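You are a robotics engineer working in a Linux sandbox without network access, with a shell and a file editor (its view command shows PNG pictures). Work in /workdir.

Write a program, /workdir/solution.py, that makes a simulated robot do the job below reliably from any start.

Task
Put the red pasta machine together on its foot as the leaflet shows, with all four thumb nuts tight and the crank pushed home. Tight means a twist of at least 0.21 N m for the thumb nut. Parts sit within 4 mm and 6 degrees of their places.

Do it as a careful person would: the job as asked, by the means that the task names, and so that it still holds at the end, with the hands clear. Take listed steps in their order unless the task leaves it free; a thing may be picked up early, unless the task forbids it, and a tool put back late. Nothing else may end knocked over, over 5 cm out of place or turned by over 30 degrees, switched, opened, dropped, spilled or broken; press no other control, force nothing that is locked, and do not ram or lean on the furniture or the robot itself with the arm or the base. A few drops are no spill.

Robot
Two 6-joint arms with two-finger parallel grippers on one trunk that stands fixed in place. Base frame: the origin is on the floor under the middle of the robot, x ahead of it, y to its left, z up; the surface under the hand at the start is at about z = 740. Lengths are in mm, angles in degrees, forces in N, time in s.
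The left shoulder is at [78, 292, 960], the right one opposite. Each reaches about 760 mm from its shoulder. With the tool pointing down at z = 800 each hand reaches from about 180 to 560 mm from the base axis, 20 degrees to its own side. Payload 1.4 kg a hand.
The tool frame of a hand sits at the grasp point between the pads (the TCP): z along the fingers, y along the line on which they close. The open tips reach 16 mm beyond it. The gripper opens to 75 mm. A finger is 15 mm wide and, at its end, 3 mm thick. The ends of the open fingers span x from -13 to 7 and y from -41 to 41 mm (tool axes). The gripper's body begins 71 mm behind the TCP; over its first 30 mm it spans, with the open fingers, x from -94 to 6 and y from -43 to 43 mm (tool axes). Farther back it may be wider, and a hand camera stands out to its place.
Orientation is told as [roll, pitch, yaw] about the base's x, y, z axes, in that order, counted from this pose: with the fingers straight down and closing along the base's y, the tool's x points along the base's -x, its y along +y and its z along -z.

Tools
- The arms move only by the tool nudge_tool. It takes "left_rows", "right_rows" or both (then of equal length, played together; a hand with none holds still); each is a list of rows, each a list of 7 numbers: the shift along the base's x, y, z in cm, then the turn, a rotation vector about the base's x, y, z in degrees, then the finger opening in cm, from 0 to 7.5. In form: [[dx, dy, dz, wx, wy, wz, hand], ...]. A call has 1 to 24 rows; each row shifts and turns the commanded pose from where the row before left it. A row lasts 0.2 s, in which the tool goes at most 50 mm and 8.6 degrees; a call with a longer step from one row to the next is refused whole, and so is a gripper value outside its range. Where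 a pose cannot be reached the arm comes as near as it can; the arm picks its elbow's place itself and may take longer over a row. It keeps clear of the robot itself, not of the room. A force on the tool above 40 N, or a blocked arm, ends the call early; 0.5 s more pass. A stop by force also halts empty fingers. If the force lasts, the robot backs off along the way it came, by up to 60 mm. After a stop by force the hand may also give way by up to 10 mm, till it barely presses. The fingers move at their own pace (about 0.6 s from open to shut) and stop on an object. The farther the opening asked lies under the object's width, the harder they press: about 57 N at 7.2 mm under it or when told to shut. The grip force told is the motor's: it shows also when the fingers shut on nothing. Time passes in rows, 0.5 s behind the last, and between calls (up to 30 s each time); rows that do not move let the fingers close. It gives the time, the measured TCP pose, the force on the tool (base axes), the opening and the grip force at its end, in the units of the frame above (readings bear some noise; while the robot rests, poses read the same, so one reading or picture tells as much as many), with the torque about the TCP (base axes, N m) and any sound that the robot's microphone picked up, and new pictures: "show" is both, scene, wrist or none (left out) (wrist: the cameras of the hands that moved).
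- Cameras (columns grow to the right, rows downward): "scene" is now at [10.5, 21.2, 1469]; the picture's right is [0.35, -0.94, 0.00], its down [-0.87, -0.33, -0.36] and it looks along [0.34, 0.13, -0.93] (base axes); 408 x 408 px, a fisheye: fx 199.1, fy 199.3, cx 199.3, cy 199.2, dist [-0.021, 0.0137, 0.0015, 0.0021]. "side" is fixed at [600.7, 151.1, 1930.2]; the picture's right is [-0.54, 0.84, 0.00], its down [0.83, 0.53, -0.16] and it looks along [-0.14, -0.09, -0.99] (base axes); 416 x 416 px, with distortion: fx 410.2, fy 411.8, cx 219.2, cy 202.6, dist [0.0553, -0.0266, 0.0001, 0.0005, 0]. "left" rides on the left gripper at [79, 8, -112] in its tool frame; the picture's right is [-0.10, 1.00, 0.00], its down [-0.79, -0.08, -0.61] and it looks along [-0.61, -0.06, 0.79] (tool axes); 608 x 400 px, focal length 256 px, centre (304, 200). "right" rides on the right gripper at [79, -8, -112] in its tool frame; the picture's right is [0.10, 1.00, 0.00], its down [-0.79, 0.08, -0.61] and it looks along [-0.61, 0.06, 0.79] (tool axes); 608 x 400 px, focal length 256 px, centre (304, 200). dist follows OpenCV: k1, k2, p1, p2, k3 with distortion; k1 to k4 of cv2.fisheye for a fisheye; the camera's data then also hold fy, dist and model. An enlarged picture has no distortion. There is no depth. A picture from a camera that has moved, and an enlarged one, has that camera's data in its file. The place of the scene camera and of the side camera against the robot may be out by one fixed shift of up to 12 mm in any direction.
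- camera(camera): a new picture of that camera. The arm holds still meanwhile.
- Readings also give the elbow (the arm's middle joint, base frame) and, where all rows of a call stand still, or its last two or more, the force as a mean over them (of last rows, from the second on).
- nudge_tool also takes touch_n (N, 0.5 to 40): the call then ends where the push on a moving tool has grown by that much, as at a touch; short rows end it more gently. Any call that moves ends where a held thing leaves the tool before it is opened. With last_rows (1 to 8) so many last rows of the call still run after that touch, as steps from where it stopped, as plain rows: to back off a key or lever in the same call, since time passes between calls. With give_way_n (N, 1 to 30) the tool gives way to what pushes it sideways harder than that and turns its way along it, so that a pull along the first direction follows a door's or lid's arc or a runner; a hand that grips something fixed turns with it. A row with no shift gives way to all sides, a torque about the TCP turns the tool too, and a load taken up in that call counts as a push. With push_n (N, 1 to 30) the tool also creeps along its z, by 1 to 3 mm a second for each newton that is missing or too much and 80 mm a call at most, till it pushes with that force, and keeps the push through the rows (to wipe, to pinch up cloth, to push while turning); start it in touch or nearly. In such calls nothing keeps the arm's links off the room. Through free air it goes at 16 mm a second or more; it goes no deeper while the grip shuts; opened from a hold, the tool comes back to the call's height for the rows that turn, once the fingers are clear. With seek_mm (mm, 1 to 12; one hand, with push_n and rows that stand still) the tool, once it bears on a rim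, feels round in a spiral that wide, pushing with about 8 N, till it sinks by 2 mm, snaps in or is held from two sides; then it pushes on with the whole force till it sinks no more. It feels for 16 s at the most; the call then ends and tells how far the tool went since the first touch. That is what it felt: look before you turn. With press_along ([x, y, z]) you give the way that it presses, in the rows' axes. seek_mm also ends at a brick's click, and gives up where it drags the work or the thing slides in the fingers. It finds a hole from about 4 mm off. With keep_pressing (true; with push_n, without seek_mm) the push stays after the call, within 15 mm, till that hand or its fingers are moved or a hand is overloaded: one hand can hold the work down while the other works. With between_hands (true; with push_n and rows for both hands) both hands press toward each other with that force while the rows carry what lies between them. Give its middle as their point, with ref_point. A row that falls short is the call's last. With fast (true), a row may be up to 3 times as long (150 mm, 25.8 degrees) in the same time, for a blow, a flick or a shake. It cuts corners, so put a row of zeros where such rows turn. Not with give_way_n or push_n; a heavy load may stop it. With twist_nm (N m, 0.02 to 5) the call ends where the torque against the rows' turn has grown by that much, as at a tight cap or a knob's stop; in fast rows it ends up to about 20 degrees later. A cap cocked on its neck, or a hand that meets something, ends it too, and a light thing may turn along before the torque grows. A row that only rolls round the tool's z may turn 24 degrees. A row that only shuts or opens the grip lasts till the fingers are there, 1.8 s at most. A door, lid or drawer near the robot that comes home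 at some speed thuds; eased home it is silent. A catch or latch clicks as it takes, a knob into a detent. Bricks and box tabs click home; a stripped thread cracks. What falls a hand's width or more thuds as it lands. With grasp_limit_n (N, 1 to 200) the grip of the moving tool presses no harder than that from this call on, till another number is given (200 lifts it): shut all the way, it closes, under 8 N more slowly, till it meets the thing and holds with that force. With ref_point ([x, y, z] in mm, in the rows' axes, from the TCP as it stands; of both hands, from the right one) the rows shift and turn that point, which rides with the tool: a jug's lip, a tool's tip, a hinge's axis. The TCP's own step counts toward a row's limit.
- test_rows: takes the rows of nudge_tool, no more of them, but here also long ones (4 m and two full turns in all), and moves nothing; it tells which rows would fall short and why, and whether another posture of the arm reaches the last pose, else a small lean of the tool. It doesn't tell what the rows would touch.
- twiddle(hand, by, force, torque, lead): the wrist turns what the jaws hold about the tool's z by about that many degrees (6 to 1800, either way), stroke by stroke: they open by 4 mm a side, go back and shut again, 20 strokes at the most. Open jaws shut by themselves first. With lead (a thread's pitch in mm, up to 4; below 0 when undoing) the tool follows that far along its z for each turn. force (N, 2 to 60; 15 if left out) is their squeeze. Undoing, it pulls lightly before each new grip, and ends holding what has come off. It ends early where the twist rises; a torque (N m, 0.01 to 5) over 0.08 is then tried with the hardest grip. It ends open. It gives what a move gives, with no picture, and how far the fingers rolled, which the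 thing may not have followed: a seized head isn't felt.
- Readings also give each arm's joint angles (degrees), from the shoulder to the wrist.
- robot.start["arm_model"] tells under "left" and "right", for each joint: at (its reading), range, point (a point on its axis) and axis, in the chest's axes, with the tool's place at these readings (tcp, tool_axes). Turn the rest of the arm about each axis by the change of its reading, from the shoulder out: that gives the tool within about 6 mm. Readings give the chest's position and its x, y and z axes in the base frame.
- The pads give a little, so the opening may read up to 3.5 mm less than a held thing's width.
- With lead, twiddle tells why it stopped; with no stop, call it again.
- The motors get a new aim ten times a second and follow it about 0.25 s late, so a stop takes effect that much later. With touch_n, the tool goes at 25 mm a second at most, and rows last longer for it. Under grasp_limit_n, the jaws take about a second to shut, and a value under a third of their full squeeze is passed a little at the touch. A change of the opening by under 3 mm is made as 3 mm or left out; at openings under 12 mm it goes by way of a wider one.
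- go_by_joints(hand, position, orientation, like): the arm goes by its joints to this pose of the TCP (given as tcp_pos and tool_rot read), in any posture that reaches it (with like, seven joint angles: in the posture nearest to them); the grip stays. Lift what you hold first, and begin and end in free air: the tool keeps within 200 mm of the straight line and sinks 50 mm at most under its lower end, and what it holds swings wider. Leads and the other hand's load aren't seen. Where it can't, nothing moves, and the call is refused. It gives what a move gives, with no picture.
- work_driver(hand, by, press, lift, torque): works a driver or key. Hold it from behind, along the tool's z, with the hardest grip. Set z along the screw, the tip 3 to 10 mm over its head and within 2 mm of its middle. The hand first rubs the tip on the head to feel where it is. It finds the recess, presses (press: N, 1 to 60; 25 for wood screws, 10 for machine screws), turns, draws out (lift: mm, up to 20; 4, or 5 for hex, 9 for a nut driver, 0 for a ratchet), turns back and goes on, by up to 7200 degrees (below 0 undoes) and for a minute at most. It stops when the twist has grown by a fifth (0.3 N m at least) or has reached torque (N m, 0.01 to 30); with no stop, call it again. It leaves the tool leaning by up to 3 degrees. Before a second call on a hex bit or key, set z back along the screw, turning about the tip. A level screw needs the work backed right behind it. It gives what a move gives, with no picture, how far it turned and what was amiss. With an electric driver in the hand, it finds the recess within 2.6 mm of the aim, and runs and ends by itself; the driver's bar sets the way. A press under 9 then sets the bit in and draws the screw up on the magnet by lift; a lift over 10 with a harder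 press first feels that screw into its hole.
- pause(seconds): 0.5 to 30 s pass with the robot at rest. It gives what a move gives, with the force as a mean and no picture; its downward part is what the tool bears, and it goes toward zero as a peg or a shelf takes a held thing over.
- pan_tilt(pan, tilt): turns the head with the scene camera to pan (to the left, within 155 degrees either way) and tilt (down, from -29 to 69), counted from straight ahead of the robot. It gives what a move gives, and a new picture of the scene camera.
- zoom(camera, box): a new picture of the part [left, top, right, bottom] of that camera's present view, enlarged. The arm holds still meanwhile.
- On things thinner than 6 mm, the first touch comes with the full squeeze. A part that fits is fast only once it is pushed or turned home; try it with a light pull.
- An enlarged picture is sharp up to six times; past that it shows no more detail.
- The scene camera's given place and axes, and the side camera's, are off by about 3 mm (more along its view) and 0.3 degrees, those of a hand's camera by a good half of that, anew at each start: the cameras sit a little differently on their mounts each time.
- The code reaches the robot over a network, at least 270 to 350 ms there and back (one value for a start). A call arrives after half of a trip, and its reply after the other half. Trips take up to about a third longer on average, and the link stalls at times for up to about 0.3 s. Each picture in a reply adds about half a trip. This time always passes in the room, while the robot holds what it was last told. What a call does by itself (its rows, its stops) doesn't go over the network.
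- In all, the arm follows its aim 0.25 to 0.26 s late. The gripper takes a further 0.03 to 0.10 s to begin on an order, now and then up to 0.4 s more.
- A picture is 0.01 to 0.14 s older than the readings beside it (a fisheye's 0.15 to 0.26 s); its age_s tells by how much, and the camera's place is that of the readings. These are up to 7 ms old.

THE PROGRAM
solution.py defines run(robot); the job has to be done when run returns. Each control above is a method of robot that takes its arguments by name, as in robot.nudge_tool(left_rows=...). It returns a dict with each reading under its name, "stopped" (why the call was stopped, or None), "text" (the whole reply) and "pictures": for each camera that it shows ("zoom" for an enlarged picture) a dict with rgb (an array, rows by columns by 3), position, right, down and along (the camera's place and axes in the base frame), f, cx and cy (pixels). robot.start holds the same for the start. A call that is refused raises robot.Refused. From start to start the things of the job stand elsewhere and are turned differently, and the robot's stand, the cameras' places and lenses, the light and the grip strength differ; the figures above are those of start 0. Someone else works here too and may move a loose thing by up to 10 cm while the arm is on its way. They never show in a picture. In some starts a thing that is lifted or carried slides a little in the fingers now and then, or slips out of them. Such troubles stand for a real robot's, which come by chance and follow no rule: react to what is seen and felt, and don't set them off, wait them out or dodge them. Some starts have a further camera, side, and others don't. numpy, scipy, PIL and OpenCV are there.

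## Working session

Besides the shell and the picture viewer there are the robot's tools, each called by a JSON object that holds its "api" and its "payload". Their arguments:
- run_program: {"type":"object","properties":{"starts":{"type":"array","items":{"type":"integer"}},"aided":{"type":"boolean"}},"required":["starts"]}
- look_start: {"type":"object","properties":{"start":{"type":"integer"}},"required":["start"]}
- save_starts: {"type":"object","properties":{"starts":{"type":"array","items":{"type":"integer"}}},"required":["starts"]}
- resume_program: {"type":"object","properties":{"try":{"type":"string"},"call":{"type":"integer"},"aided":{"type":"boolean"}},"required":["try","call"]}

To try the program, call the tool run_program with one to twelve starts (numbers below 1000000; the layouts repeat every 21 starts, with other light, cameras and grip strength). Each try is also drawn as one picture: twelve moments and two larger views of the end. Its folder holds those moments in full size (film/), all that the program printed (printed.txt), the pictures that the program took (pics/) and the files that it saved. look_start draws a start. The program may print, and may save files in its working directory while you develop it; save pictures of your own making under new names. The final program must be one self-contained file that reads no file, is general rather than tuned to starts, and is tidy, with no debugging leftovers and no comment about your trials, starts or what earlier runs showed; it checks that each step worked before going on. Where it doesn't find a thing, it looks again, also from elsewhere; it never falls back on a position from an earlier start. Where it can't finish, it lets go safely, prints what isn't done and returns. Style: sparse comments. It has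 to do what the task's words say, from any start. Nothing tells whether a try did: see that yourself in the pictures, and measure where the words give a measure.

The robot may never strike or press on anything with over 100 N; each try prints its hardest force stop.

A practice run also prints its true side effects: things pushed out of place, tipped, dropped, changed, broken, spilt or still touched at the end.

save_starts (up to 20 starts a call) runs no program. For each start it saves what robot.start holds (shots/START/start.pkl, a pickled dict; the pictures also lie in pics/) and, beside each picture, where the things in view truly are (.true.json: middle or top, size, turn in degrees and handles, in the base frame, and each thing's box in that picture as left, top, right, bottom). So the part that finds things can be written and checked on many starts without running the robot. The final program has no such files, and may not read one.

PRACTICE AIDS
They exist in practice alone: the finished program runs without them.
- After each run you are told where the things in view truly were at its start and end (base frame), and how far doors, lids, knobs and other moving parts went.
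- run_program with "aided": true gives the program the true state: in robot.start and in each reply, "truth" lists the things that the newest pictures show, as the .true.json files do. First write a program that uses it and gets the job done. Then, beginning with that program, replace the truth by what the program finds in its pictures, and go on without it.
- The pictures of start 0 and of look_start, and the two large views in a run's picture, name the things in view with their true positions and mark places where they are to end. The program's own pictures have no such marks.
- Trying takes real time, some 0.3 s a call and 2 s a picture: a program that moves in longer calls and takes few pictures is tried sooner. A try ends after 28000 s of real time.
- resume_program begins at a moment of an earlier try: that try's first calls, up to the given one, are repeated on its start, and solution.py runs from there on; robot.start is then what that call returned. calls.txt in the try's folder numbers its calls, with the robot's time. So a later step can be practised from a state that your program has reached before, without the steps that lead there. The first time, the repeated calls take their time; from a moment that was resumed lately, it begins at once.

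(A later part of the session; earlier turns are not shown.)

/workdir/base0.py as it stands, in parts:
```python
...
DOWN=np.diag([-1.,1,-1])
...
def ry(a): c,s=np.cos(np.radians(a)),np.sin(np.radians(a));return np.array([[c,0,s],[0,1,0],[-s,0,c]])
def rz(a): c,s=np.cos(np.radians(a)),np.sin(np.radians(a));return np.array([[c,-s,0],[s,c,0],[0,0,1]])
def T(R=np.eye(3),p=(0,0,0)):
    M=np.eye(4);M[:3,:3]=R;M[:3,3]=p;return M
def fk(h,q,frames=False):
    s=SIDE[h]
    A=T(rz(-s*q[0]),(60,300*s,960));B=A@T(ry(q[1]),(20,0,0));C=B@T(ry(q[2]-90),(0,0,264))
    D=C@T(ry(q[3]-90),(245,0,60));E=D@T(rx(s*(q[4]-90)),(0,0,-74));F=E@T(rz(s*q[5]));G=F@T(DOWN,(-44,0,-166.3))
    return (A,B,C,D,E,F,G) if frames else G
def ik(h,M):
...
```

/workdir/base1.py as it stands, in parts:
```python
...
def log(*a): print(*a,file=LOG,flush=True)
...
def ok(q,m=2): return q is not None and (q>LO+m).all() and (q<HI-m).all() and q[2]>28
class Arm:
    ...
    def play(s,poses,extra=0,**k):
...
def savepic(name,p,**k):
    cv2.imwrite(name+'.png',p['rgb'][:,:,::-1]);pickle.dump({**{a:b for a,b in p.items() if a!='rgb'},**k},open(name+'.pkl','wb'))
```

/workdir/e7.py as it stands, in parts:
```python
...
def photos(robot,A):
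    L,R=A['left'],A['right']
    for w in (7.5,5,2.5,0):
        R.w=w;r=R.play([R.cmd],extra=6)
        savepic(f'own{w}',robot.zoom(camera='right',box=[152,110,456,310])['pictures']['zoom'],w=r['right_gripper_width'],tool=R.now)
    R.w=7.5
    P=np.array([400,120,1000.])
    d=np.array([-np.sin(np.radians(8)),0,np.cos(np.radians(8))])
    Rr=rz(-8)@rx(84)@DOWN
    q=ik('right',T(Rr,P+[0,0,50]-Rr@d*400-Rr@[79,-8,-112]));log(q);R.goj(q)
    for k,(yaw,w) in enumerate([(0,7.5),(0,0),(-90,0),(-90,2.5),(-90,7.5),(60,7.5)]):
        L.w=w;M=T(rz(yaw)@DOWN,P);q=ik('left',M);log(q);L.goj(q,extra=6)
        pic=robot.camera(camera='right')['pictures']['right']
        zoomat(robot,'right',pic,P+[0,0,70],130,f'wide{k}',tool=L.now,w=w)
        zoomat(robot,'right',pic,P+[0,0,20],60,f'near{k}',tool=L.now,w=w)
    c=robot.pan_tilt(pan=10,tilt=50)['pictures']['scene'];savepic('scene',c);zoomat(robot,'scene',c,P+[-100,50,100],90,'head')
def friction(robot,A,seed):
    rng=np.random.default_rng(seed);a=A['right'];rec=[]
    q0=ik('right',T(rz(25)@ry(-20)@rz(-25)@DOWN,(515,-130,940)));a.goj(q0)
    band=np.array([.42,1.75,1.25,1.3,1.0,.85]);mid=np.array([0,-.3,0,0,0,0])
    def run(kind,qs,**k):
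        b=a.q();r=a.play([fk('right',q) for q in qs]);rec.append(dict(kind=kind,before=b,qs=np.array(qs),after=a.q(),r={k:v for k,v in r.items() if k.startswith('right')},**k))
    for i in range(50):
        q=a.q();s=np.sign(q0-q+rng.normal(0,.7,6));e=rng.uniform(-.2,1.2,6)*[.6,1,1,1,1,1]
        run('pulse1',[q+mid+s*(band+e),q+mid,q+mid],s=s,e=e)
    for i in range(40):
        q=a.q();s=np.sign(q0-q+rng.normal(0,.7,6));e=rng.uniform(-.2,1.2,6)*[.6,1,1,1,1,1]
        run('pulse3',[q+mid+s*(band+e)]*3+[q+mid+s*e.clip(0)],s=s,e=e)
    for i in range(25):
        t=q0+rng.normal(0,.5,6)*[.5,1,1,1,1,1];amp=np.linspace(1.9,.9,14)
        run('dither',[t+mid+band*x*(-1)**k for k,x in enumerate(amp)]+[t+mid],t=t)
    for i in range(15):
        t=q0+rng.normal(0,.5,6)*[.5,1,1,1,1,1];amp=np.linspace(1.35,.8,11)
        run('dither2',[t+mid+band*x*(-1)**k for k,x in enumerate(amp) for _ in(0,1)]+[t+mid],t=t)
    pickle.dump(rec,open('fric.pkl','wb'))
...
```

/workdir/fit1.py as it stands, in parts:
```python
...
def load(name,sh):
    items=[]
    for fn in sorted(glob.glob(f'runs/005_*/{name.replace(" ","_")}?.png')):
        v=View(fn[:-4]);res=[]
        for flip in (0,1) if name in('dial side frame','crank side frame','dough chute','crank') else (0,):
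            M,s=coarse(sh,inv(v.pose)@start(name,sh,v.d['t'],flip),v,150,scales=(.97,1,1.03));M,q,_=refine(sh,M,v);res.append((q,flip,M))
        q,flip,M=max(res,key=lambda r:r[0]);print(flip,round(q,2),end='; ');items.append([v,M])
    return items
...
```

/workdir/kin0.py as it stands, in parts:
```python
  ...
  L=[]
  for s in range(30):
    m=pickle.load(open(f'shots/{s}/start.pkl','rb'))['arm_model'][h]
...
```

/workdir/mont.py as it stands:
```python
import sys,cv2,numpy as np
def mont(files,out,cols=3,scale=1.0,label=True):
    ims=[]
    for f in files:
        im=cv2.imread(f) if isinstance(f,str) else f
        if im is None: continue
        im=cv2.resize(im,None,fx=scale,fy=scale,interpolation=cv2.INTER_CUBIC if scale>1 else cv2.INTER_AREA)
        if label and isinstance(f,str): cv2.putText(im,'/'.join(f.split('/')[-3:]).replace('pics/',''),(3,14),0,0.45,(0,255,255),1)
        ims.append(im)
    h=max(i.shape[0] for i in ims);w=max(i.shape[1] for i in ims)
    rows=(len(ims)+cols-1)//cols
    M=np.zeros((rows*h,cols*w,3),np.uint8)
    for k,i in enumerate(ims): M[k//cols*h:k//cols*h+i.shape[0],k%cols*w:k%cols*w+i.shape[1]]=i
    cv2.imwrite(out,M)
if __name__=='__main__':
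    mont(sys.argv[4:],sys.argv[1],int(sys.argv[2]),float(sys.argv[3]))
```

{"api": "run_program", "payload": {"starts": [19,3,6]}}

```text
start 19: the program ran to its end; ended at 48 s after 38 calls; force stops 0; side effects: none; picture: runs/007_start19/film.png
truly, at the start (base frame, mm): dial side frame middle [373.0, 163.0, 771.0], turned 99.0 degrees; crank side frame middle [577.0, -412.0, 771.0], turned 161.0 degrees; dough chute middle [356.0, 46.0, 758.0], turned -178.0 degrees; scraper middle [675.0, -238.0, 747.0], turned 24.0 degrees; steel roller middle [321.0, -322.0, 760.0], turned -88.0 degrees; yoke middle [544.0, 190.0, 760.0], turned -102.0 degrees; scraper middle [457.0, -318.0, 755.0], turned -88.0 degrees; steel roller middle [373.0, -320.0, 760.0], turned -88.0 degrees; yoke middle [513.0, 318.0, 760.0], turned -101.0 degrees; brass bearing middle [474.0, 92.0, 755.0], turned 86.0 degrees; brass bearing middle [563.0, 432.0, 755.0], turned -150.0 degrees; brass bearing middle [481.0, 256.0, 755.0], turned -137.0 degrees; brass bearing middle [463.0, 365.0, 755.0], turned 77.0 degrees; hopper middle [343.0, 305.0, 758.0], turned 85.0 degrees; crank middle [421.0, -533.0, 750.0], turned -86.0 degrees; thumb nut middle [342.0, -460.0, 748.0], turned -96.0 degrees
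truly, at the end (base frame, mm): dial side frame middle [373.0, 163.0, 771.0], turned 99.0 degrees; crank side frame middle [577.0, -412.0, 771.0], turned 161.0 degrees; dough chute middle [356.0, 46.0, 758.0], turned -178.0 degrees; scraper middle [675.0, -238.0, 747.0], turned 24.0 degrees; steel roller middle [321.0, -322.0, 760.0], turned -88.0 degrees; yoke middle [544.0, 190.0, 760.0], turned -102.0 degrees; scraper middle [457.0, -318.0, 755.0], turned -88.0 degrees; steel roller middle [373.0, -320.0, 760.0], turned -88.0 degrees; yoke middle [513.0, 318.0, 760.0], turned -101.0 degrees; brass bearing middle [474.0, 92.0, 755.0], turned 86.0 degrees; brass bearing middle [563.0, 432.0, 755.0], turned -150.0 degrees; brass bearing middle [481.0, 256.0, 755.0], turned -137.0 degrees; brass bearing middle [463.0, 365.0, 755.0], turned 77.0 degrees; hopper middle [343.0, 305.0, 758.0], turned 85.0 degrees; crank middle [421.0, -533.0, 750.0], turned -86.0 degrees; thumb nut middle [342.0, -460.0, 748.0], turned -96.0 degrees

start 3: the program crashed; ended at 150 s after 94 calls; force stops 0; side effects: none; picture: runs/007_start3/film.png
truly, at the start (base frame, mm): dial side frame middle [543.0, 158.0, 771.0], turned 131.0 degrees; crank side frame middle [755.0, -211.0, 771.0], turned 85.0 degrees; dough chute middle [344.0, 31.0, 758.0], turned -124.0 degrees; scraper middle [349.0, -119.0, 747.0], turned 16.0 degrees; steel roller middle [331.0, -258.0, 760.0], turned -90.0 degrees; yoke middle [343.0, 313.0, 760.0], turned 5.0 degrees; scraper middle [488.0, -494.0, 747.0], turned 9.0 degrees; steel roller middle [384.0, -257.0, 760.0], turned -90.0 degrees; yoke middle [511.0, 283.0, 760.0], turned 158.0 degrees; brass bearing middle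 [311.0, 432.0, 755.0], turned -37.0 degrees; brass bearing middle [716.0, 472.0, 755.0], turned -127.0 degrees; brass bearing middle [498.0, 527.0, 755.0], turned -49.0 degrees; brass bearing middle [534.0, 458.0, 755.0], turned -87.0 degrees; hopper middle [425.0, 281.0, 758.0], turned -90.0 degrees; crank middle [435.0, -418.0, 750.0], turned -86.0 degrees; thumb nut middle [647.0, -50.0, 748.0], turned 56.0 degrees
truly, at the end (base frame, mm): dial side frame middle [543.0, 158.0, 771.0], turned 131.0 degrees; crank side frame middle [755.0, -211.0, 771.0], turned 85.0 degrees; dough chute middle [344.0, 31.0, 758.0], turned -124.0 degrees; scraper middle [349.0, -119.0, 747.0], turned 16.0 degrees; steel roller middle [331.0, -258.0, 760.0], turned -90.0 degrees; yoke middle [343.0, 313.0, 760.0], turned 5.0 degrees; scraper middle [488.0, -494.0, 747.0], turned 9.0 degrees; steel roller middle [384.0, -257.0, 760.0], turned -90.0 degrees; yoke middle [511.0, 283.0, 760.0], turned 158.0 degrees; brass bearing middle [311.0, 432.0, 755.0], turned -37.0 degrees; brass bearing middle [716.0, 472.0, 755.0], turned -127.0 degrees; brass bearing middle [498.0, 527.0, 755.0], turned -49.0 degrees; brass bearing middle [534.0, 458.0, 755.0], turned -87.0 degrees; hopper middle [425.0, 281.0, 758.0], turned -90.0 degrees; crank middle [435.0, -418.0, 750.0], turned -86.0 degrees; thumb nut middle [647.0, -50.0, 748.0], turned 56.0 degrees
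Traceback (most recent call last):
  File "solution.py", line 115, in run
    else: friction(robot,A,n)
          ~~~~~~~~^^^^^^^^^^^
  File "solution.py", line 106, in friction
    run('dither',[t+mid+band*x*(-1)**k for k,x in enumerate(amp)]+[t+mid],t=t)
    ~~~^^^^^^^^^^^^^^^^^^^^^^^^^^^^^^^^^^^^^^^^^^^^^^^^^^^^^^^^^^^^^^^^^^^^^^^
  File "solution.py", line 97, in run
    b=a.q();r=a.play([fk('right',q) for q in qs]);rec.append(dict(kind=kind,before=b,qs=np.array(qs),after=a.q(),r={k:v for k,v in r.items() if k.startswith('right')},**k))
              ~~~~~~^^^^^^^^^^^^^^^^^^^^^^^^^^^^^
  File "solution.py", line 43, in play
    s.r=s.robot.nudge_tool(**{s.h+'_rows':[list(map(float,x)) for x in rows[i:i+24]]},**k)
        ~~~~~~~~~~~~~~~~~~^^^^^^^^^^^^^^^^^^^^^^^^^^^^^^^^^^^^^^^^^^^^^^^^^^^^^^^^^^^^^^^^
Refused: row 2 steps farther than a row can; nothing moved

start 6: the program crashed; ended at 145 s after 94 calls; force stops 0; side effects: none; picture: runs/007_start6/film.png
truly, at the start (base frame, mm): dial side frame middle [524.0, 119.0, 771.0], turned 172.0 degrees; crank side frame middle [687.0, -300.0, 771.0], turned -95.0 degrees; dough chute middle [356.0, -1.0, 758.0], turned 83.0 degrees; scraper middle [700.0, -177.0, 747.0], turned -93.0 degrees; steel roller middle [328.0, -281.0, 760.0], turned -88.0 degrees; yoke middle [532.0, 239.0, 760.0], turned -108.0 degrees; scraper middle [519.0, -247.0, 747.0], turned 90.0 degrees; steel roller middle [381.0, -279.0, 760.0], turned -88.0 degrees; yoke middle [496.0, 483.0, 760.0], turned 90.0 degrees; brass bearing middle [352.0, 155.0, 755.0], turned -83.0 degrees; brass bearing middle [472.0, 382.0, 755.0], turned -154.0 degrees; brass bearing middle [335.0, 306.0, 755.0], turned 140.0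 degrees; brass bearing middle [546.0, 306.0, 755.0], turned 12.0 degrees; hopper middle [415.0, 200.0, 758.0], turned -87.0 degrees; crank middle [442.0, -514.0, 750.0], turned -104.0 degrees; thumb nut middle [629.0, -212.0, 748.0], turned -3.0 degrees
truly, at the end (base frame, mm): dial side frame middle [524.0, 119.0, 771.0], turned 172.0 degrees; crank side frame middle [687.0, -300.0, 771.0], turned -95.0 degrees; dough chute middle [356.0, -1.0, 758.0], turned 83.0 degrees; scraper middle [700.0, -177.0, 747.0], turned -93.0 degrees; steel roller middle [328.0, -281.0, 760.0], turned -88.0 degrees; yoke middle [532.0, 239.0, 760.0], turned -108.0 degrees; scraper middle [519.0, -247.0, 747.0], turned 90.0 degrees; steel roller middle [381.0, -279.0, 760.0], turned -88.0 degrees; yoke middle [496.0, 483.0, 760.0], turned 90.0 degrees; brass bearing middle [352.0, 155.0, 755.0], turned -83.0 degrees; brass bearing middle [472.0, 382.0, 755.0], turned -154.0 degrees; brass bearing middle [335.0, 306.0, 755.0], turned 140.0 degrees; brass bearing middle [546.0, 306.0, 755.0], turned 12.0 degrees; hopper middle [415.0, 200.0, 758.0], turned -87.0 degrees; crank middle [442.0, -514.0, 750.0], turned -104.0 degrees; thumb nut middle [629.0, -212.0, 748.0], turned -3.0 degrees
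Traceback (most recent call last):
  File "solution.py", line 115, in run
    else: friction(robot,A,n)
          ~~~~~~~~^^^^^^^^^^^
  File "solution.py", line 106, in friction
    run('dither',[t+mid+band*x*(-1)**k for k,x in enumerate(amp)]+[t+mid],t=t)
    ~~~^^^^^^^^^^^^^^^^^^^^^^^^^^^^^^^^^^^^^^^^^^^^^^^^^^^^^^^^^^^^^^^^^^^^^^^
  File "solution.py", line 97, in run
    b=a.q();r=a.play([fk('right',q) for q in qs]);rec.append(dict(kind=kind,before=b,qs=np.array(qs),after=a.q(),r={k:v for k,v in r.items() if k.startswith('right')},**k))
              ~~~~~~^^^^^^^^^^^^^^^^^^^^^^^^^^^^^
  File "solution.py", line 43, in play
    s.r=s.robot.nudge_tool(**{s.h+'_rows':[list(map(float,x)) for x in rows[i:i+24]]},**k)
        ~~~~~~~~~~~~~~~~~~^^^^^^^^^^^^^^^^^^^^^^^^^^^^^^^^^^^^^^^^^^^^^^^^^^^^^^^^^^^^^^^^
Refused: row 2 steps farther than a row can; nothing moved
```

```bash
cd /workdir; python3 - <<'E'
import cv2,numpy as np
from mont import mont
g=lambda f:(255*(cv2.imread('runs/007_start19/'+f+'.png')/255.)**.55).astype(np.uint8)
mont([g(f) for f in ['wide0','near0','wide1','wide2','near2','near3','wide4','near4','wide5']],'v/a.png',3,1)
mont([g(f) for f in ['own7.5','own5','own2.5','own0','head','scene']],'v/b.png',3,1)
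E
```

```text
(no output)
```

View /workdir/v/a.png

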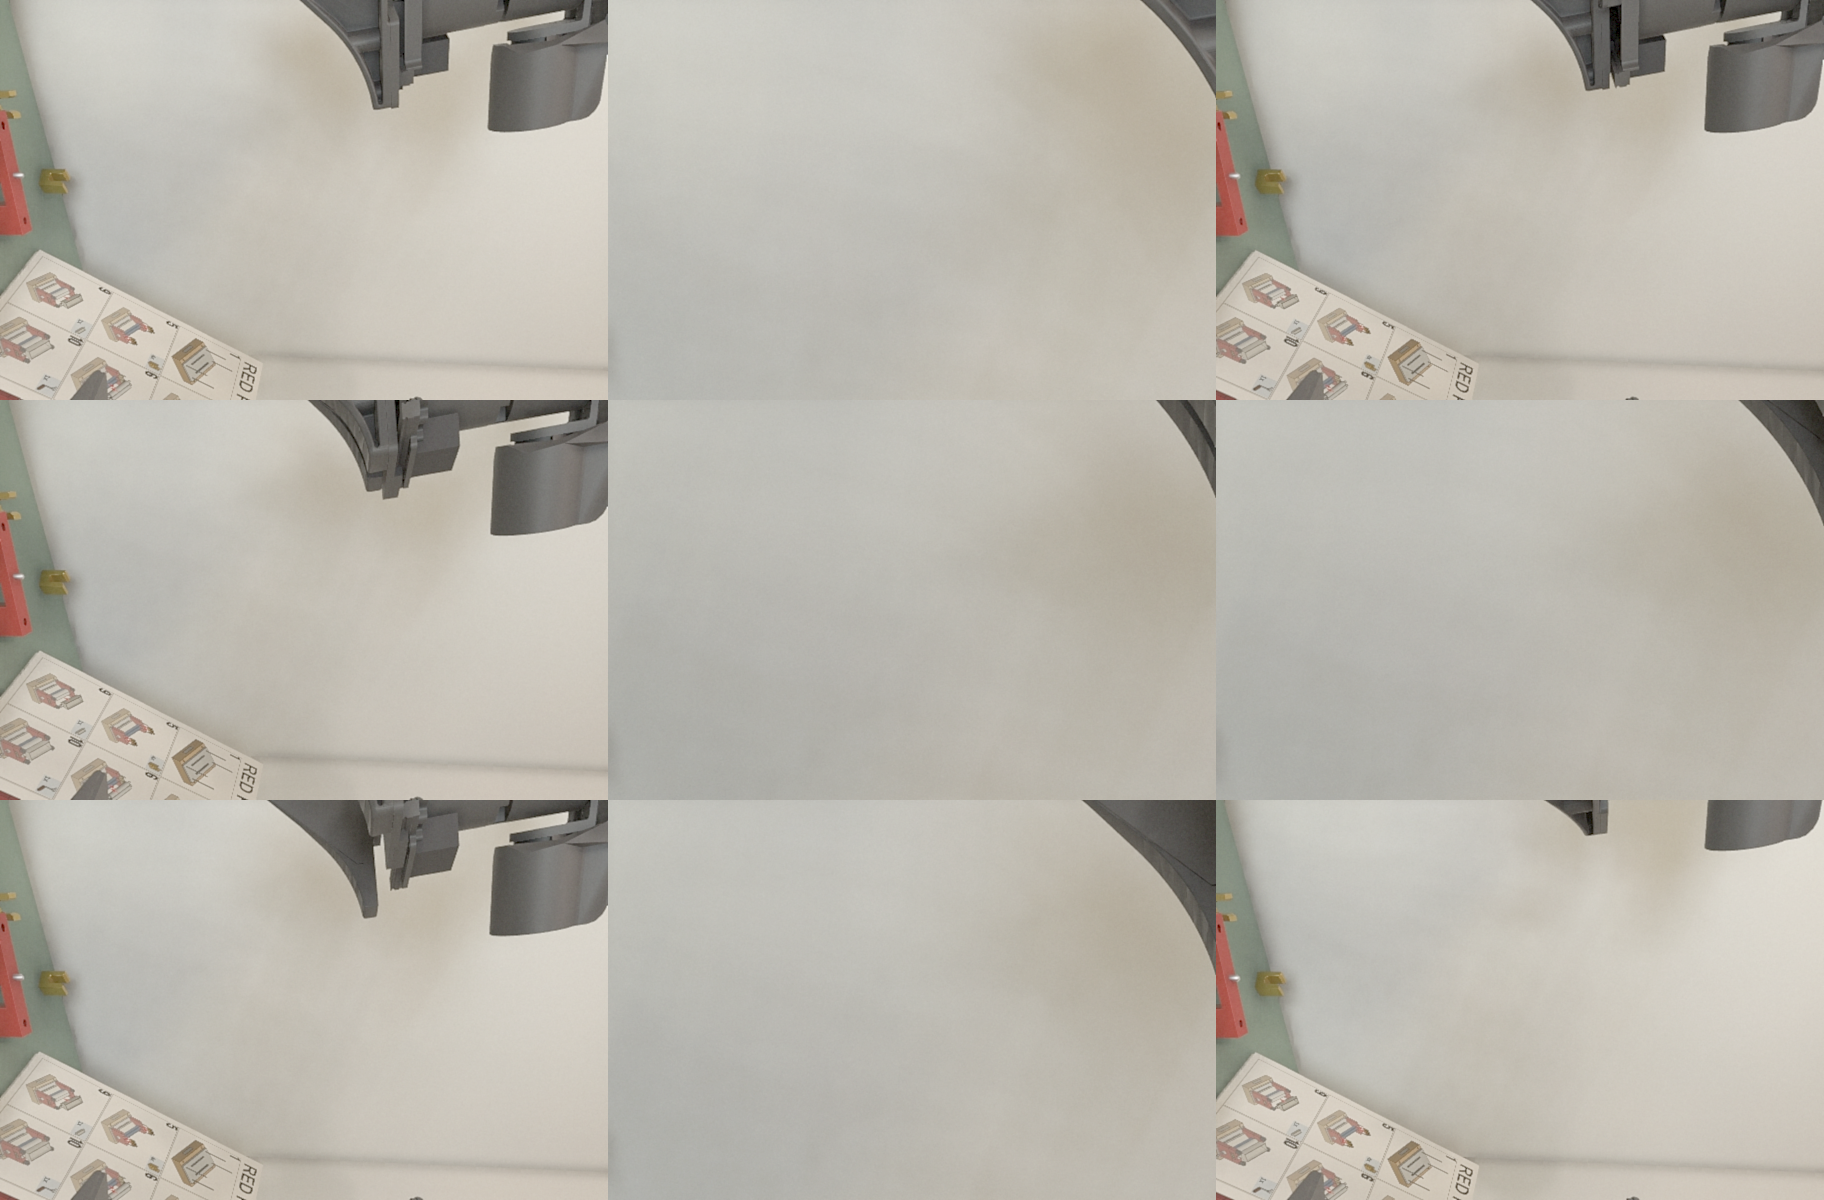

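View /workdir/v/b.png

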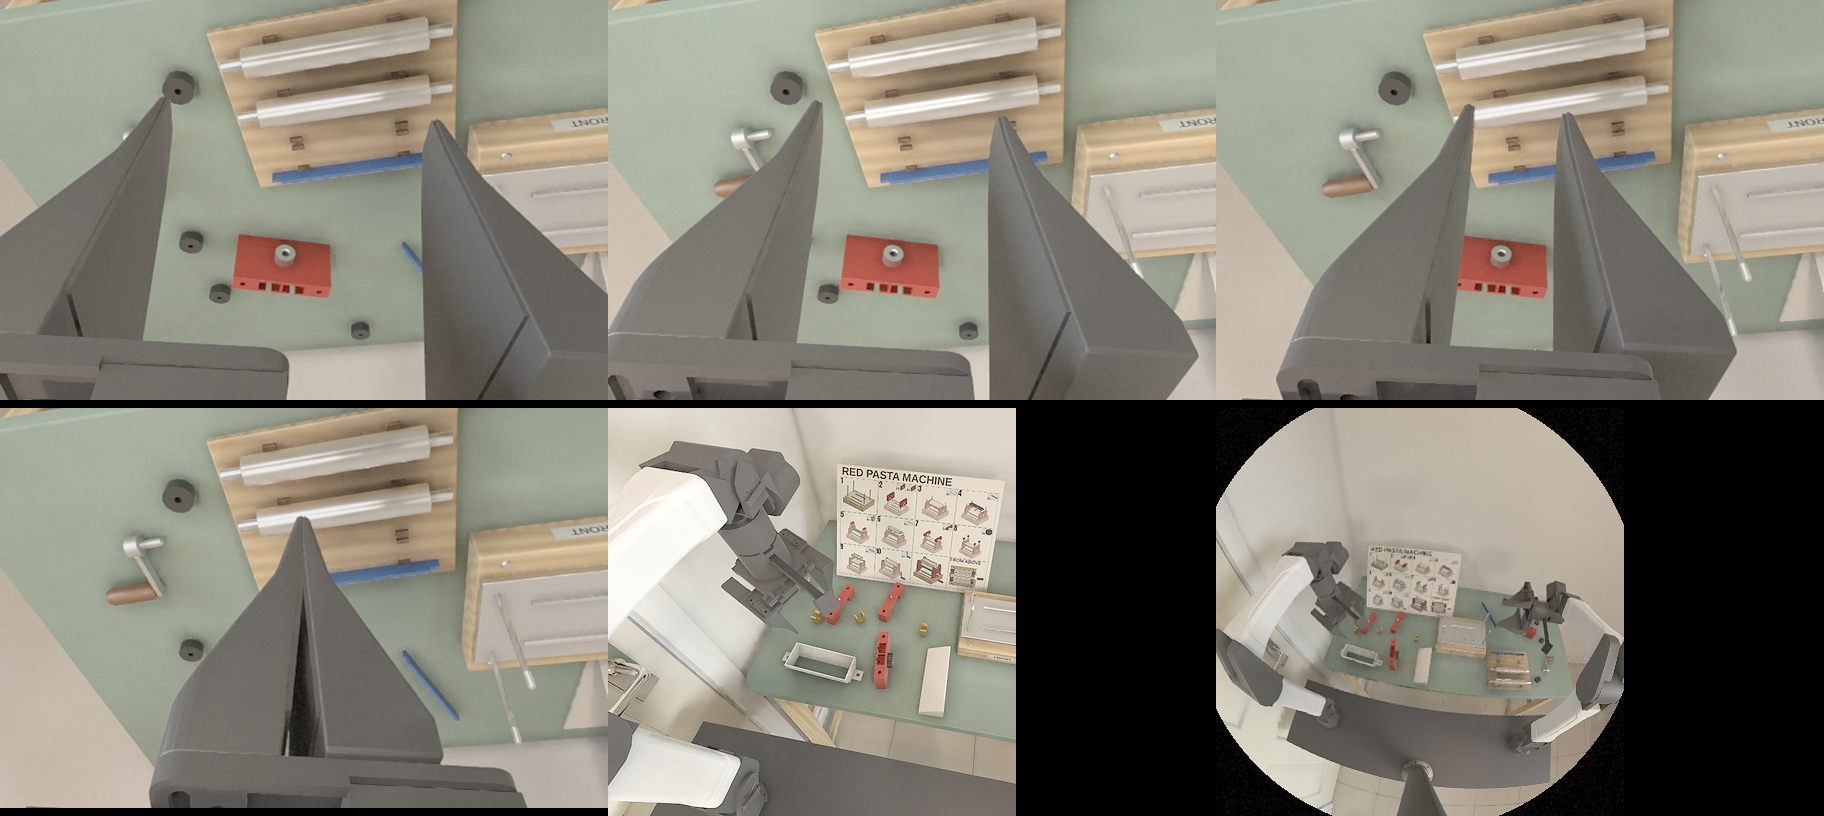

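```bash
cd /workdir; cat runs/007_start19/log.txt | cut -c1-200; ls runs/007_start19/pics; python3 - <<'E'
import pickle,glob
d=pickle.load(open('runs/007_start19/wide0.pkl','rb'));print(d)
from mont import mont
import cv2,numpy as np
g=lambda f:(255*(cv2.imread(f)/255.)**.55).astype(np.uint8)
mont([g(f) for f in sorted(glob.glob('runs/007_start19/pics/*right.png'))[-6:]],'v/a.png',3,1)
E
```

```text
left t 2.1 cmd [ 201.9  325.  1027.8] err [ 4.3 -3.3  1.9] dq [0.46, -0.02, -0.46, -0.55, -0.44, 2.03] F [1.5, -0.3, 1.7] stopped None
right t 4.3 cmd [ 201.9 -325.  1027.8] err [-1.7  0.5  0.1] dq [0.19, 1.15, -0.59, 1.15, 0.5, 1.57] F [1.4, 0.4, 1.3] stopped None
right t 6.5 cmd [ 201.9 -325.  1027.8] err [-0.8 -1.1 -0.3] dq [0.02, 1.1, -0.48, 0.79, 0.57, 0.52] F [1.1, 0.5, 1.7] stopped None
right t 9.4 cmd [ 201.9 -325.  1027.8] err [-0.9 -1.1 -0.5] dq [0.02, 1.07, -0.42, 0.76, 0.57, 0.51] F [0.7, 0.0, 2.6] stopped None
right t 12.3 cmd [ 201.9 -325.  1027.8] err [-1.  -1.1 -0.7] dq [-0.09, 1.03, -0.35, 0.72, 0.45, 0.4] F [0.9, -0.4, 1.0] stopped None
right t 15.2 cmd [ 201.9 -325.  1027.8] err [-1.  -1.3 -0.9] dq [-0.16, 1.03, -0.3, 0.68, 0.44, 0.34] F [0.7, 1.3, 1.6] stopped None
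[ -5.3  10.5 104.   41.6   6.6  24.1]
right t 19.1 cmd [ 383.9 -162.2 1087.7] err [-3.4 -1.8 -4.6] dq [-0.34, -0.49, 0.35, 2.73, 1.7, -1.72] F [-1.1, -0.8, 0.1] stopped None
[25.1 38.  49.2 92.9 90.  25.1]
left t 21.1 cmd [ 400.  120. 1000.] err [-67.3 121.7  43.9] dq [-15.65, -29.72, 31.3, -6.3, -0.82, -11.59] F [-2.5, 1.3, -2.9] stopped None
[25.1 38.  49.2 92.9 90.  25.1]
left t 25.2 cmd [ 400.  120. 1000.] err [-67.  121.5  44.3] dq [-15.62, -29.72, 31.19, -6.3, -0.78, -11.46] F [-1.7, -0.5, -2.7] stopped None
[ 33.4  32.4  58.2  89.4  90.  -56.6]
left t 28.9 cmd [ 400.  120. 1000.] err [-63.1 132.4  42.7] dq [-20.73, -24.29, 22.64, -2.83, -1.75, 30.66] F [3.1, 1.2, 1.6] stopped None
[ 33.4  32.4  58.2  89.4  90.  -56.6]
left t 32.7 cmd [ 400.  120. 1000.] err [-63.8 132.2  42. ] dq [-20.63, -24.39, 22.92, -2.87, -1.84, 30.05] F [2.9, -0.5, 1.0] stopped None
[ 33.4  32.4  58.2  89.4  90.  -56.6]
left t 36.7 cmd [ 400.  120. 1000.] err [-64.2 132.   41.9] dq [-20.57, -24.48, 23.05, -2.91, -1.84, 30.02] F [3.6, -0.6, 0.6] stopped None
[21.4 27.2 66.2 86.6 90.  81.4]
left t 43.6 cmd [ 400.  120. 1000.] err [-89.6 125.8  41.9] dq [-16.64, -29.45, 25.93, 0.06, 2.78, -11.5] F [1.8, -0.7, 1.8] stopped None
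000_left.json
000_left.png
000_right.json
000_right.png
000_scene.json
000_scene.png
000_side.json
000_side.png
005_zoom.json
005_zoom.png
007_zoom.json
007_zoom.png
010_zoom.json
010_zoom.png
012_zoom.json
012_zoom.png
016_right.json
016_right.png
017_zoom.json
017_zoom.png
018_zoom.json
018_zoom.png
021_right.json
021_right.png
022_zoom.json
022_zoom.png
023_zoom.json
023_zoom.png
025_right.json
025_right.png
026_zoom.json
026_zoom.png
027_zoom.json
027_zoom.png
030_right.json
030_right.png
031_zoom.json
031_zoom.png
032_zoom.json
032_zoom.png
034_right.json
034_right.png
035_zoom.json
035_zoom.png
036_zoom.json
036_zoom.png
041_right.json
041_right.png
042_zoom.json
042_zoom.png
043_zoom.json
043_zoom.png
044_scene.json
044_scene.png
045_zoom.json
045_zoom.png
{'position': array([ 287.3, -263.7, 1091.3]), 'right': array([-0.0697,  0.1391,  0.9878]), 'down': array([ 0.6881, -0.7102,  0.1486]), 'along': array([ 0.7223,  0.6901, -0.0463]), 'f': 599.0, 'cx': 261.7, 'cy': 467.6, 'age_s': 0.052, 'tool': array([[-9.94501078e-01, -6.89210128e-02,  7.88511270e-02,
         3.32700000e+02],
       [-7.12867236e-02,  9.97074269e-01, -2.75881283e-02,
         2.41700000e+02],
       [-7.67190281e-02, -3.30574619e-02, -9.96504589e-01,
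         1.04390000e+03],
       [ 0.00000000e+00,  0.00000000e+00,  0.00000000e+00,
         1.00000000e+00]]), 'w': 7.5}
```

View /workdir/v/a.png

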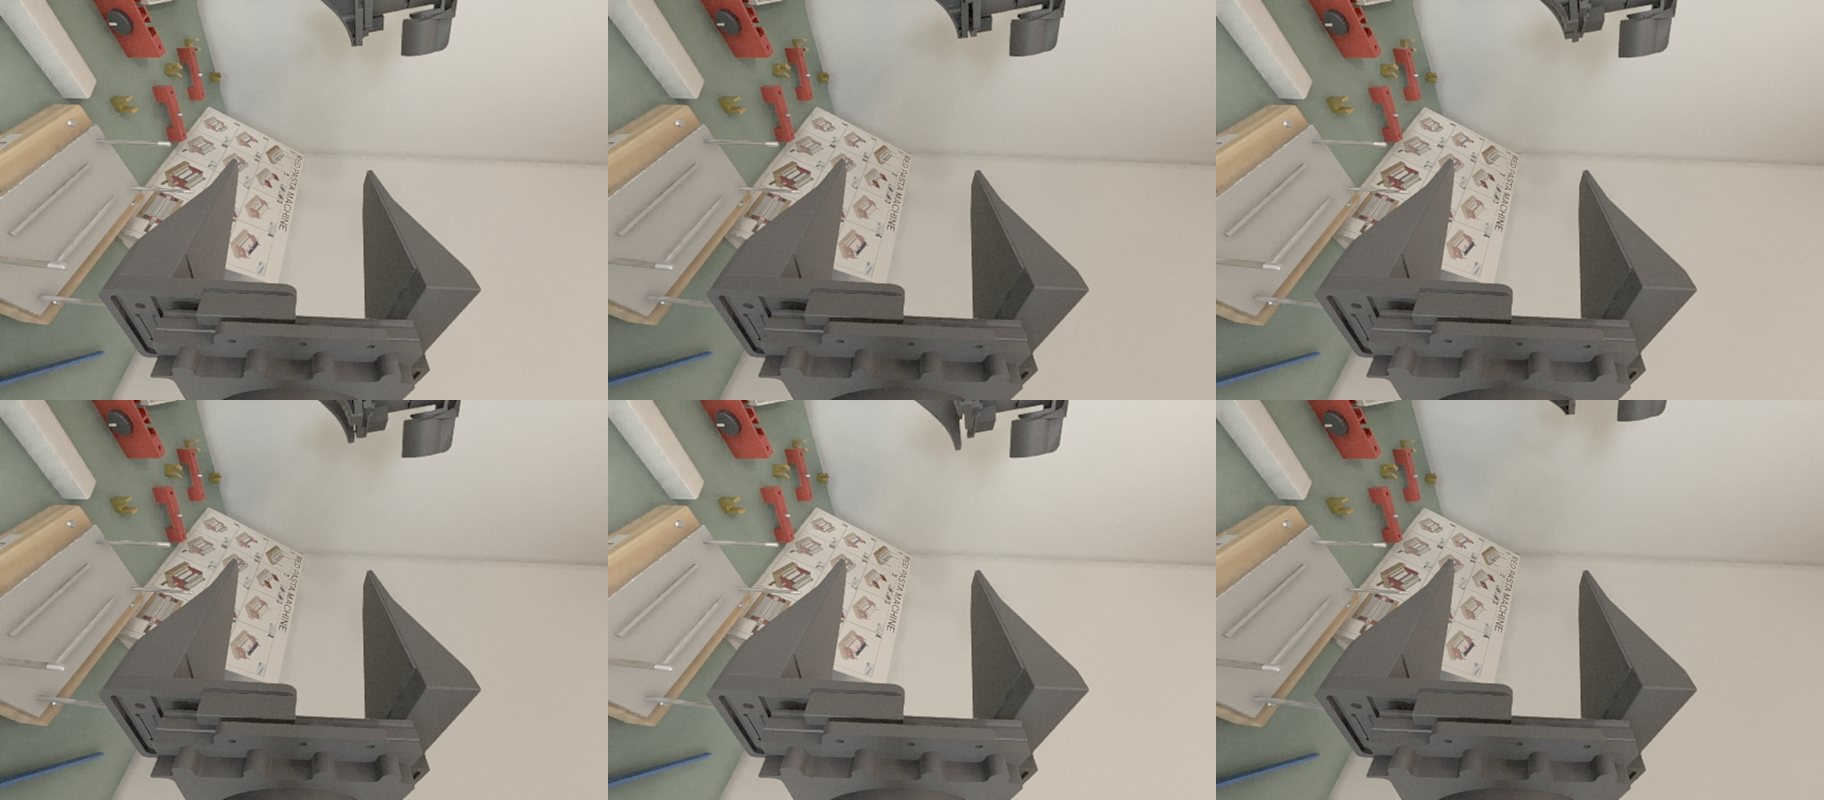

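```bash
cd /workdir; python3 - <<'E'
s=open('e7.py').read()
s=s.replace("""    for w in (7.5,5,2.5,0):
        R.w=w;r=R.play([R.cmd],extra=6)
        savepic(f'own{w}',robot.zoom(camera='right',box=[152,110,456,310])['pictures']['zoom'],w=r['right_gripper_width'],tool=R.now)
""","")
s=s.replace("M=T(rz(yaw)@DOWN,P);q=ik('left',M);log(q)","M=T(ry(-20)@rz(yaw)@DOWN,P);q=ik('left',M);log(q,ok(q))")
s=s.replace("P+[0,0,70],130","P+[-25,0,80],130").replace("P+[0,0,20],60","P+[-7,0,20],60")
s=s.replace("range(50)","range(45)").replace("range(40)","range(30)")
s=s.replace("t+mid+band*x*(-1)**k for k,x in enumerate(amp)]","t+mid+band*x*(-1)**k*[1,1,-1,-1,1,1] for k,x in enumerate(amp)]").replace("t+mid+band*x*(-1)**k for k,x in enumerate(amp) for","t+mid+band*x*(-1)**k*[1,1,-1,-1,1,1] for k,x in enumerate(amp) for").replace("np.linspace(1.9,.9,14)","np.linspace(1.7,.9,14)")
s=s.replace("if k.startswith('right')},**k))","if k.startswith('right')},**k));pickle.dump(rec,open('fric.pkl','wb'))")
open('e7.py','w').write(s)
exec(open('/workdir/base0.py').read())
P=np.array([400,120,1000.])
for yaw in(0,-90,60): print(ik('left',T(ry(-20)@rz(yaw)@DOWN,P)))
q0=ik('right',T(rz(25)@ry(-20)@rz(-25)@DOWN,(515,-130,940)));b=np.array([.42,1.75,1.25,1.3,1.0,.85])*1.7*[1,1,-1,-1,1,1];print(q0,fk('right',q0+b)[:3,3]-fk('right',q0-b)[:3,3],Ro.from_matrix(fk('right',q0+b)[:3,:3]@fk('right',q0-b)[:3,:3].T).magnitude()*57.3)
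E
cat base0.py base1.py e7.py > solution.py
```

```text
[29.01946927 17.21178493 79.79687006 65.33634363 99.55046798 27.53292418]
[ 38.3502776   15.101357    85.80851885  63.15940805 102.25203398
 -53.37051336]
[25.0360556   8.76465289 92.0065431  60.97768534 98.32216521 83.69695846]
[18.03124549 40.53944906 58.92924078 60.66746541 87.62173488 18.44774272] [ 30.29529091  14.45385973 -24.11366175] 4.199533831809251
```

{"api": "run_program", "payload": {"starts": [19,3,6]}}

```text
start 19: the program ran to its end; ended at 42 s after 30 calls; force stops 0; side effects: none; picture: runs/008_start19/film.png
truly, at the start (base frame, mm): dial side frame middle [373.0, 163.0, 771.0], turned 99.0 degrees; crank side frame middle [577.0, -412.0, 771.0], turned 161.0 degrees; dough chute middle [356.0, 46.0, 758.0], turned -178.0 degrees; scraper middle [675.0, -238.0, 747.0], turned 24.0 degrees; steel roller middle [321.0, -322.0, 760.0], turned -88.0 degrees; yoke middle [544.0, 190.0, 760.0], turned -102.0 degrees; scraper middle [457.0, -318.0, 755.0], turned -88.0 degrees; steel roller middle [373.0, -320.0, 760.0], turned -88.0 degrees; yoke middle [513.0, 318.0, 760.0], turned -101.0 degrees; brass bearing middle [474.0, 92.0, 755.0], turned 86.0 degrees; brass bearing middle [563.0, 432.0, 755.0], turned -150.0 degrees; brass bearing middle [481.0, 256.0, 755.0], turned -137.0 degrees; brass bearing middle [463.0, 365.0, 755.0], turned 77.0 degrees; hopper middle [343.0, 305.0, 758.0], turned 85.0 degrees; crank middle [421.0, -533.0, 750.0], turned -86.0 degrees; thumb nut middle [342.0, -460.0, 748.0], turned -96.0 degrees
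truly, at the end (base frame, mm): dial side frame middle [373.0, 163.0, 771.0], turned 99.0 degrees; crank side frame middle [577.0, -412.0, 771.0], turned 161.0 degrees; dough chute middle [356.0, 46.0, 758.0], turned -178.0 degrees; scraper middle [675.0, -238.0, 747.0], turned 24.0 degrees; steel roller middle [321.0, -322.0, 760.0], turned -88.0 degrees; yoke middle [544.0, 190.0, 760.0], turned -102.0 degrees; scraper middle [457.0, -318.0, 755.0], turned -88.0 degrees; steel roller middle [373.0, -320.0, 760.0], turned -88.0 degrees; yoke middle [513.0, 318.0, 760.0], turned -101.0 degrees; brass bearing middle [474.0, 92.0, 755.0], turned 86.0 degrees; brass bearing middle [563.0, 432.0, 755.0], turned -150.0 degrees; brass bearing middle [481.0, 256.0, 755.0], turned -137.0 degrees; brass bearing middle [463.0, 365.0, 755.0], turned 77.0 degrees; hopper middle [343.0, 305.0, 758.0], turned 85.0 degrees; crank middle [421.0, -533.0, 750.0], turned -86.0 degrees; thumb nut middle [342.0, -460.0, 748.0], turned -96.0 degrees

start 3: the program ran to its end; ended at 305 s after 118 calls; force stops 0; side effects: none; picture: runs/008_start3/film.png
truly, at the start (base frame, mm): dial side frame middle [543.0, 158.0, 771.0], turned 131.0 degrees; crank side frame middle [755.0, -211.0, 771.0], turned 85.0 degrees; dough chute middle [344.0, 31.0, 758.0], turned -124.0 degrees; scraper middle [349.0, -119.0, 747.0], turned 16.0 degrees; steel roller middle [331.0, -258.0, 760.0], turned -90.0 degrees; yoke middle [343.0, 313.0, 760.0], turned 5.0 degrees; scraper middle [488.0, -494.0, 747.0], turned 9.0 degrees; steel roller middle [384.0, -257.0, 760.0], turned -90.0 degrees; yoke middle [511.0, 283.0, 760.0], turned 158.0 degrees; brass bearing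 middle [311.0, 432.0, 755.0], turned -37.0 degrees; brass bearing middle [716.0, 472.0, 755.0], turned -127.0 degrees; brass bearing middle [498.0, 527.0, 755.0], turned -49.0 degrees; brass bearing middle [534.0, 458.0, 755.0], turned -87.0 degrees; hopper middle [425.0, 281.0, 758.0], turned -90.0 degrees; crank middle [435.0, -418.0, 750.0], turned -86.0 degrees; thumb nut middle [647.0, -50.0, 748.0], turned 56.0 degrees
truly, at the end (base frame, mm): dial side frame middle [543.0, 158.0, 771.0], turned 131.0 degrees; crank side frame middle [755.0, -211.0, 771.0], turned 85.0 degrees; dough chute middle [344.0, 31.0, 758.0], turned -124.0 degrees; scraper middle [349.0, -119.0, 747.0], turned 16.0 degrees; steel roller middle [331.0, -258.0, 760.0], turned -90.0 degrees; yoke middle [343.0, 313.0, 760.0], turned 5.0 degrees; scraper middle [488.0, -494.0, 747.0], turned 9.0 degrees; steel roller middle [384.0, -257.0, 760.0], turned -90.0 degrees; yoke middle [511.0, 283.0, 760.0], turned 158.0 degrees; brass bearing middle [311.0, 432.0, 755.0], turned -37.0 degrees; brass bearing middle [716.0, 472.0, 755.0], turned -127.0 degrees; brass bearing middle [498.0, 527.0, 755.0], turned -49.0 degrees; brass bearing middle [534.0, 458.0, 755.0], turned -87.0 degrees; hopper middle [425.0, 281.0, 758.0], turned -90.0 degrees; crank middle [435.0, -418.0, 750.0], turned -86.0 degrees; thumb nut middle [647.0, -50.0, 748.0], turned 56.0 degrees

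start 6: the program ran to its end; ended at 299 s after 118 calls; force stops 0; side effects: none; picture: runs/008_start6/film.png
truly, at the start (base frame, mm): dial side frame middle [524.0, 119.0, 771.0], turned 172.0 degrees; crank side frame middle [687.0, -300.0, 771.0], turned -95.0 degrees; dough chute middle [356.0, -1.0, 758.0], turned 83.0 degrees; scraper middle [700.0, -177.0, 747.0], turned -93.0 degrees; steel roller middle [328.0, -281.0, 760.0], turned -88.0 degrees; yoke middle [532.0, 239.0, 760.0], turned -108.0 degrees; scraper middle [519.0, -247.0, 747.0], turned 90.0 degrees; steel roller middle [381.0, -279.0, 760.0], turned -88.0 degrees; yoke middle [496.0, 483.0, 760.0], turned 90.0 degrees; brass bearing middle [352.0, 155.0, 755.0], turned -83.0 degrees; brass bearing middle [472.0, 382.0, 755.0], turned -154.0 degrees; brass bearing middle [335.0, 306.0, 755.0], turned 140.0 degrees; brass bearing middle [546.0, 306.0, 755.0], turned 12.0 degrees; hopper middle [415.0, 200.0, 758.0], turned -87.0 degrees; crank middle [442.0, -514.0, 750.0], turned -104.0 degrees; thumb nut middle [629.0, -212.0, 748.0], turned -3.0 degrees
truly, at the end (base frame, mm): dial side frame middle [524.0, 119.0, 771.0], turned 172.0 degrees; crank side frame middle [687.0, -300.0, 771.0], turned -95.0 degrees; dough chute middle [356.0, -1.0, 758.0], turned 83.0 degrees; scraper middle [700.0, -177.0, 747.0], turned -93.0 degrees; steel roller middle [328.0, -281.0, 760.0], turned -88.0 degrees; yoke middle [532.0, 239.0, 760.0], turned -108.0 degrees; scraper middle [519.0, -247.0, 747.0], turned 90.0 degrees; steel roller middle [381.0, -279.0, 760.0], turned -88.0 degrees; yoke middle [496.0, 483.0, 760.0], turned 90.0 degrees; brass bearing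 middle [352.0, 155.0, 755.0], turned -83.0 degrees; brass bearing middle [472.0, 382.0, 755.0], turned -154.0 degrees; brass bearing middle [335.0, 306.0, 755.0], turned 140.0 degrees; brass bearing middle [546.0, 306.0, 755.0], turned 12.0 degrees; hopper middle [415.0, 200.0, 758.0], turned -87.0 degrees; crank middle [442.0, -514.0, 750.0], turned -104.0 degrees; thumb nut middle [629.0, -212.0, 748.0], turned -3.0 degrees
```

```bash
cd /workdir; export OMP_NUM_THREADS=1 OPENBLAS_NUM_THREADS=1; python3 - <<'E'
import cv2,numpy as np,pickle,kin
from mont import mont
g=lambda f:(255*(cv2.imread('runs/008_start19/'+f+'.png')/255.)**.55).astype(np.uint8)
mont([g(f) for f in ['wide0','near0','wide1','wide2','near2','near3','wide4','near4','wide5']],'v/a.png',3,1)
np.set_printoptions(precision=2,suppress=True,linewidth=160)
R=sum([pickle.load(open(f'runs/008_start{s}/fric.pkl','rb')) for s in(3,6)],[])
im=np.full((520,1800,3),255,np.uint8)
for a,kind in enumerate(('pulse1','pulse3')):
    L=[r for r in R if r['kind']==kind];e=np.array([r['e'] for r in L]);s=np.array([r['s'] for r in L]);d=np.array([r['after']-r['before'] for r in L])*s
    for j in range(6):
        o=np.array([j*300+50,a*260+220])
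        for k in range(4): cv2.line(im,tuple(o+[-40,-k*70]),tuple(o+[230,-k*70]),(220,220,220));cv2.line(im,tuple(o+[k*70,20]),tuple(o+[k*70,-220]),(220,220,220))
        for x,y,z in zip(e[:,j],d[:,j],s[:,j]): cv2.circle(im,tuple((o+[x*140,-y*140]).astype(int)),3,(0,0,255) if z>0 else (255,0,0),-1)
cv2.imwrite('v/b.png',im)
for kind in('dither','dither2'):
  for s in(3,6):
    L=[r for r in pickle.load(open(f'runs/008_start{s}/fric.pkl','rb')) if r['kind']==kind];d=np.array([r['after']-r['t'] for r in L]);p=np.array([kin.fk('right',r['after'])[:3,3]-kin.fk('right',r['t'])[:3,3] for r in L])
    print(kind,d.mean(0),d.std(0),p.mean(0),p.std(0))
E
```

```text
dither [-0.   -0.31  0.69 -0.19 -0.   -0.12] [0.1  0.39 0.54 0.26 0.25 0.2 ] [-1.67 -0.67 -0.83] [1.88 1.2  4.01]
dither [ 0.06  0.09  0.39 -0.04  0.09  0.11] [0.12 0.44 0.37 0.45 0.24 0.19] [-1.35 -0.14 -2.74] [1.75 1.42 3.38]
dither2 [-0.08 -0.43  0.73 -0.21 -0.1  -0.23] [0.06 0.26 0.47 0.27 0.08 0.08] [-1.58 -1.12 -0.11] [1.08 0.8  2.12]
dither2 [ 0.05 -0.23  0.58 -0.11  0.    0.12] [0.07 0.21 0.41 0.15 0.1  0.11] [-1.74  0.   -0.98] [1.5  0.91 2.72]
```

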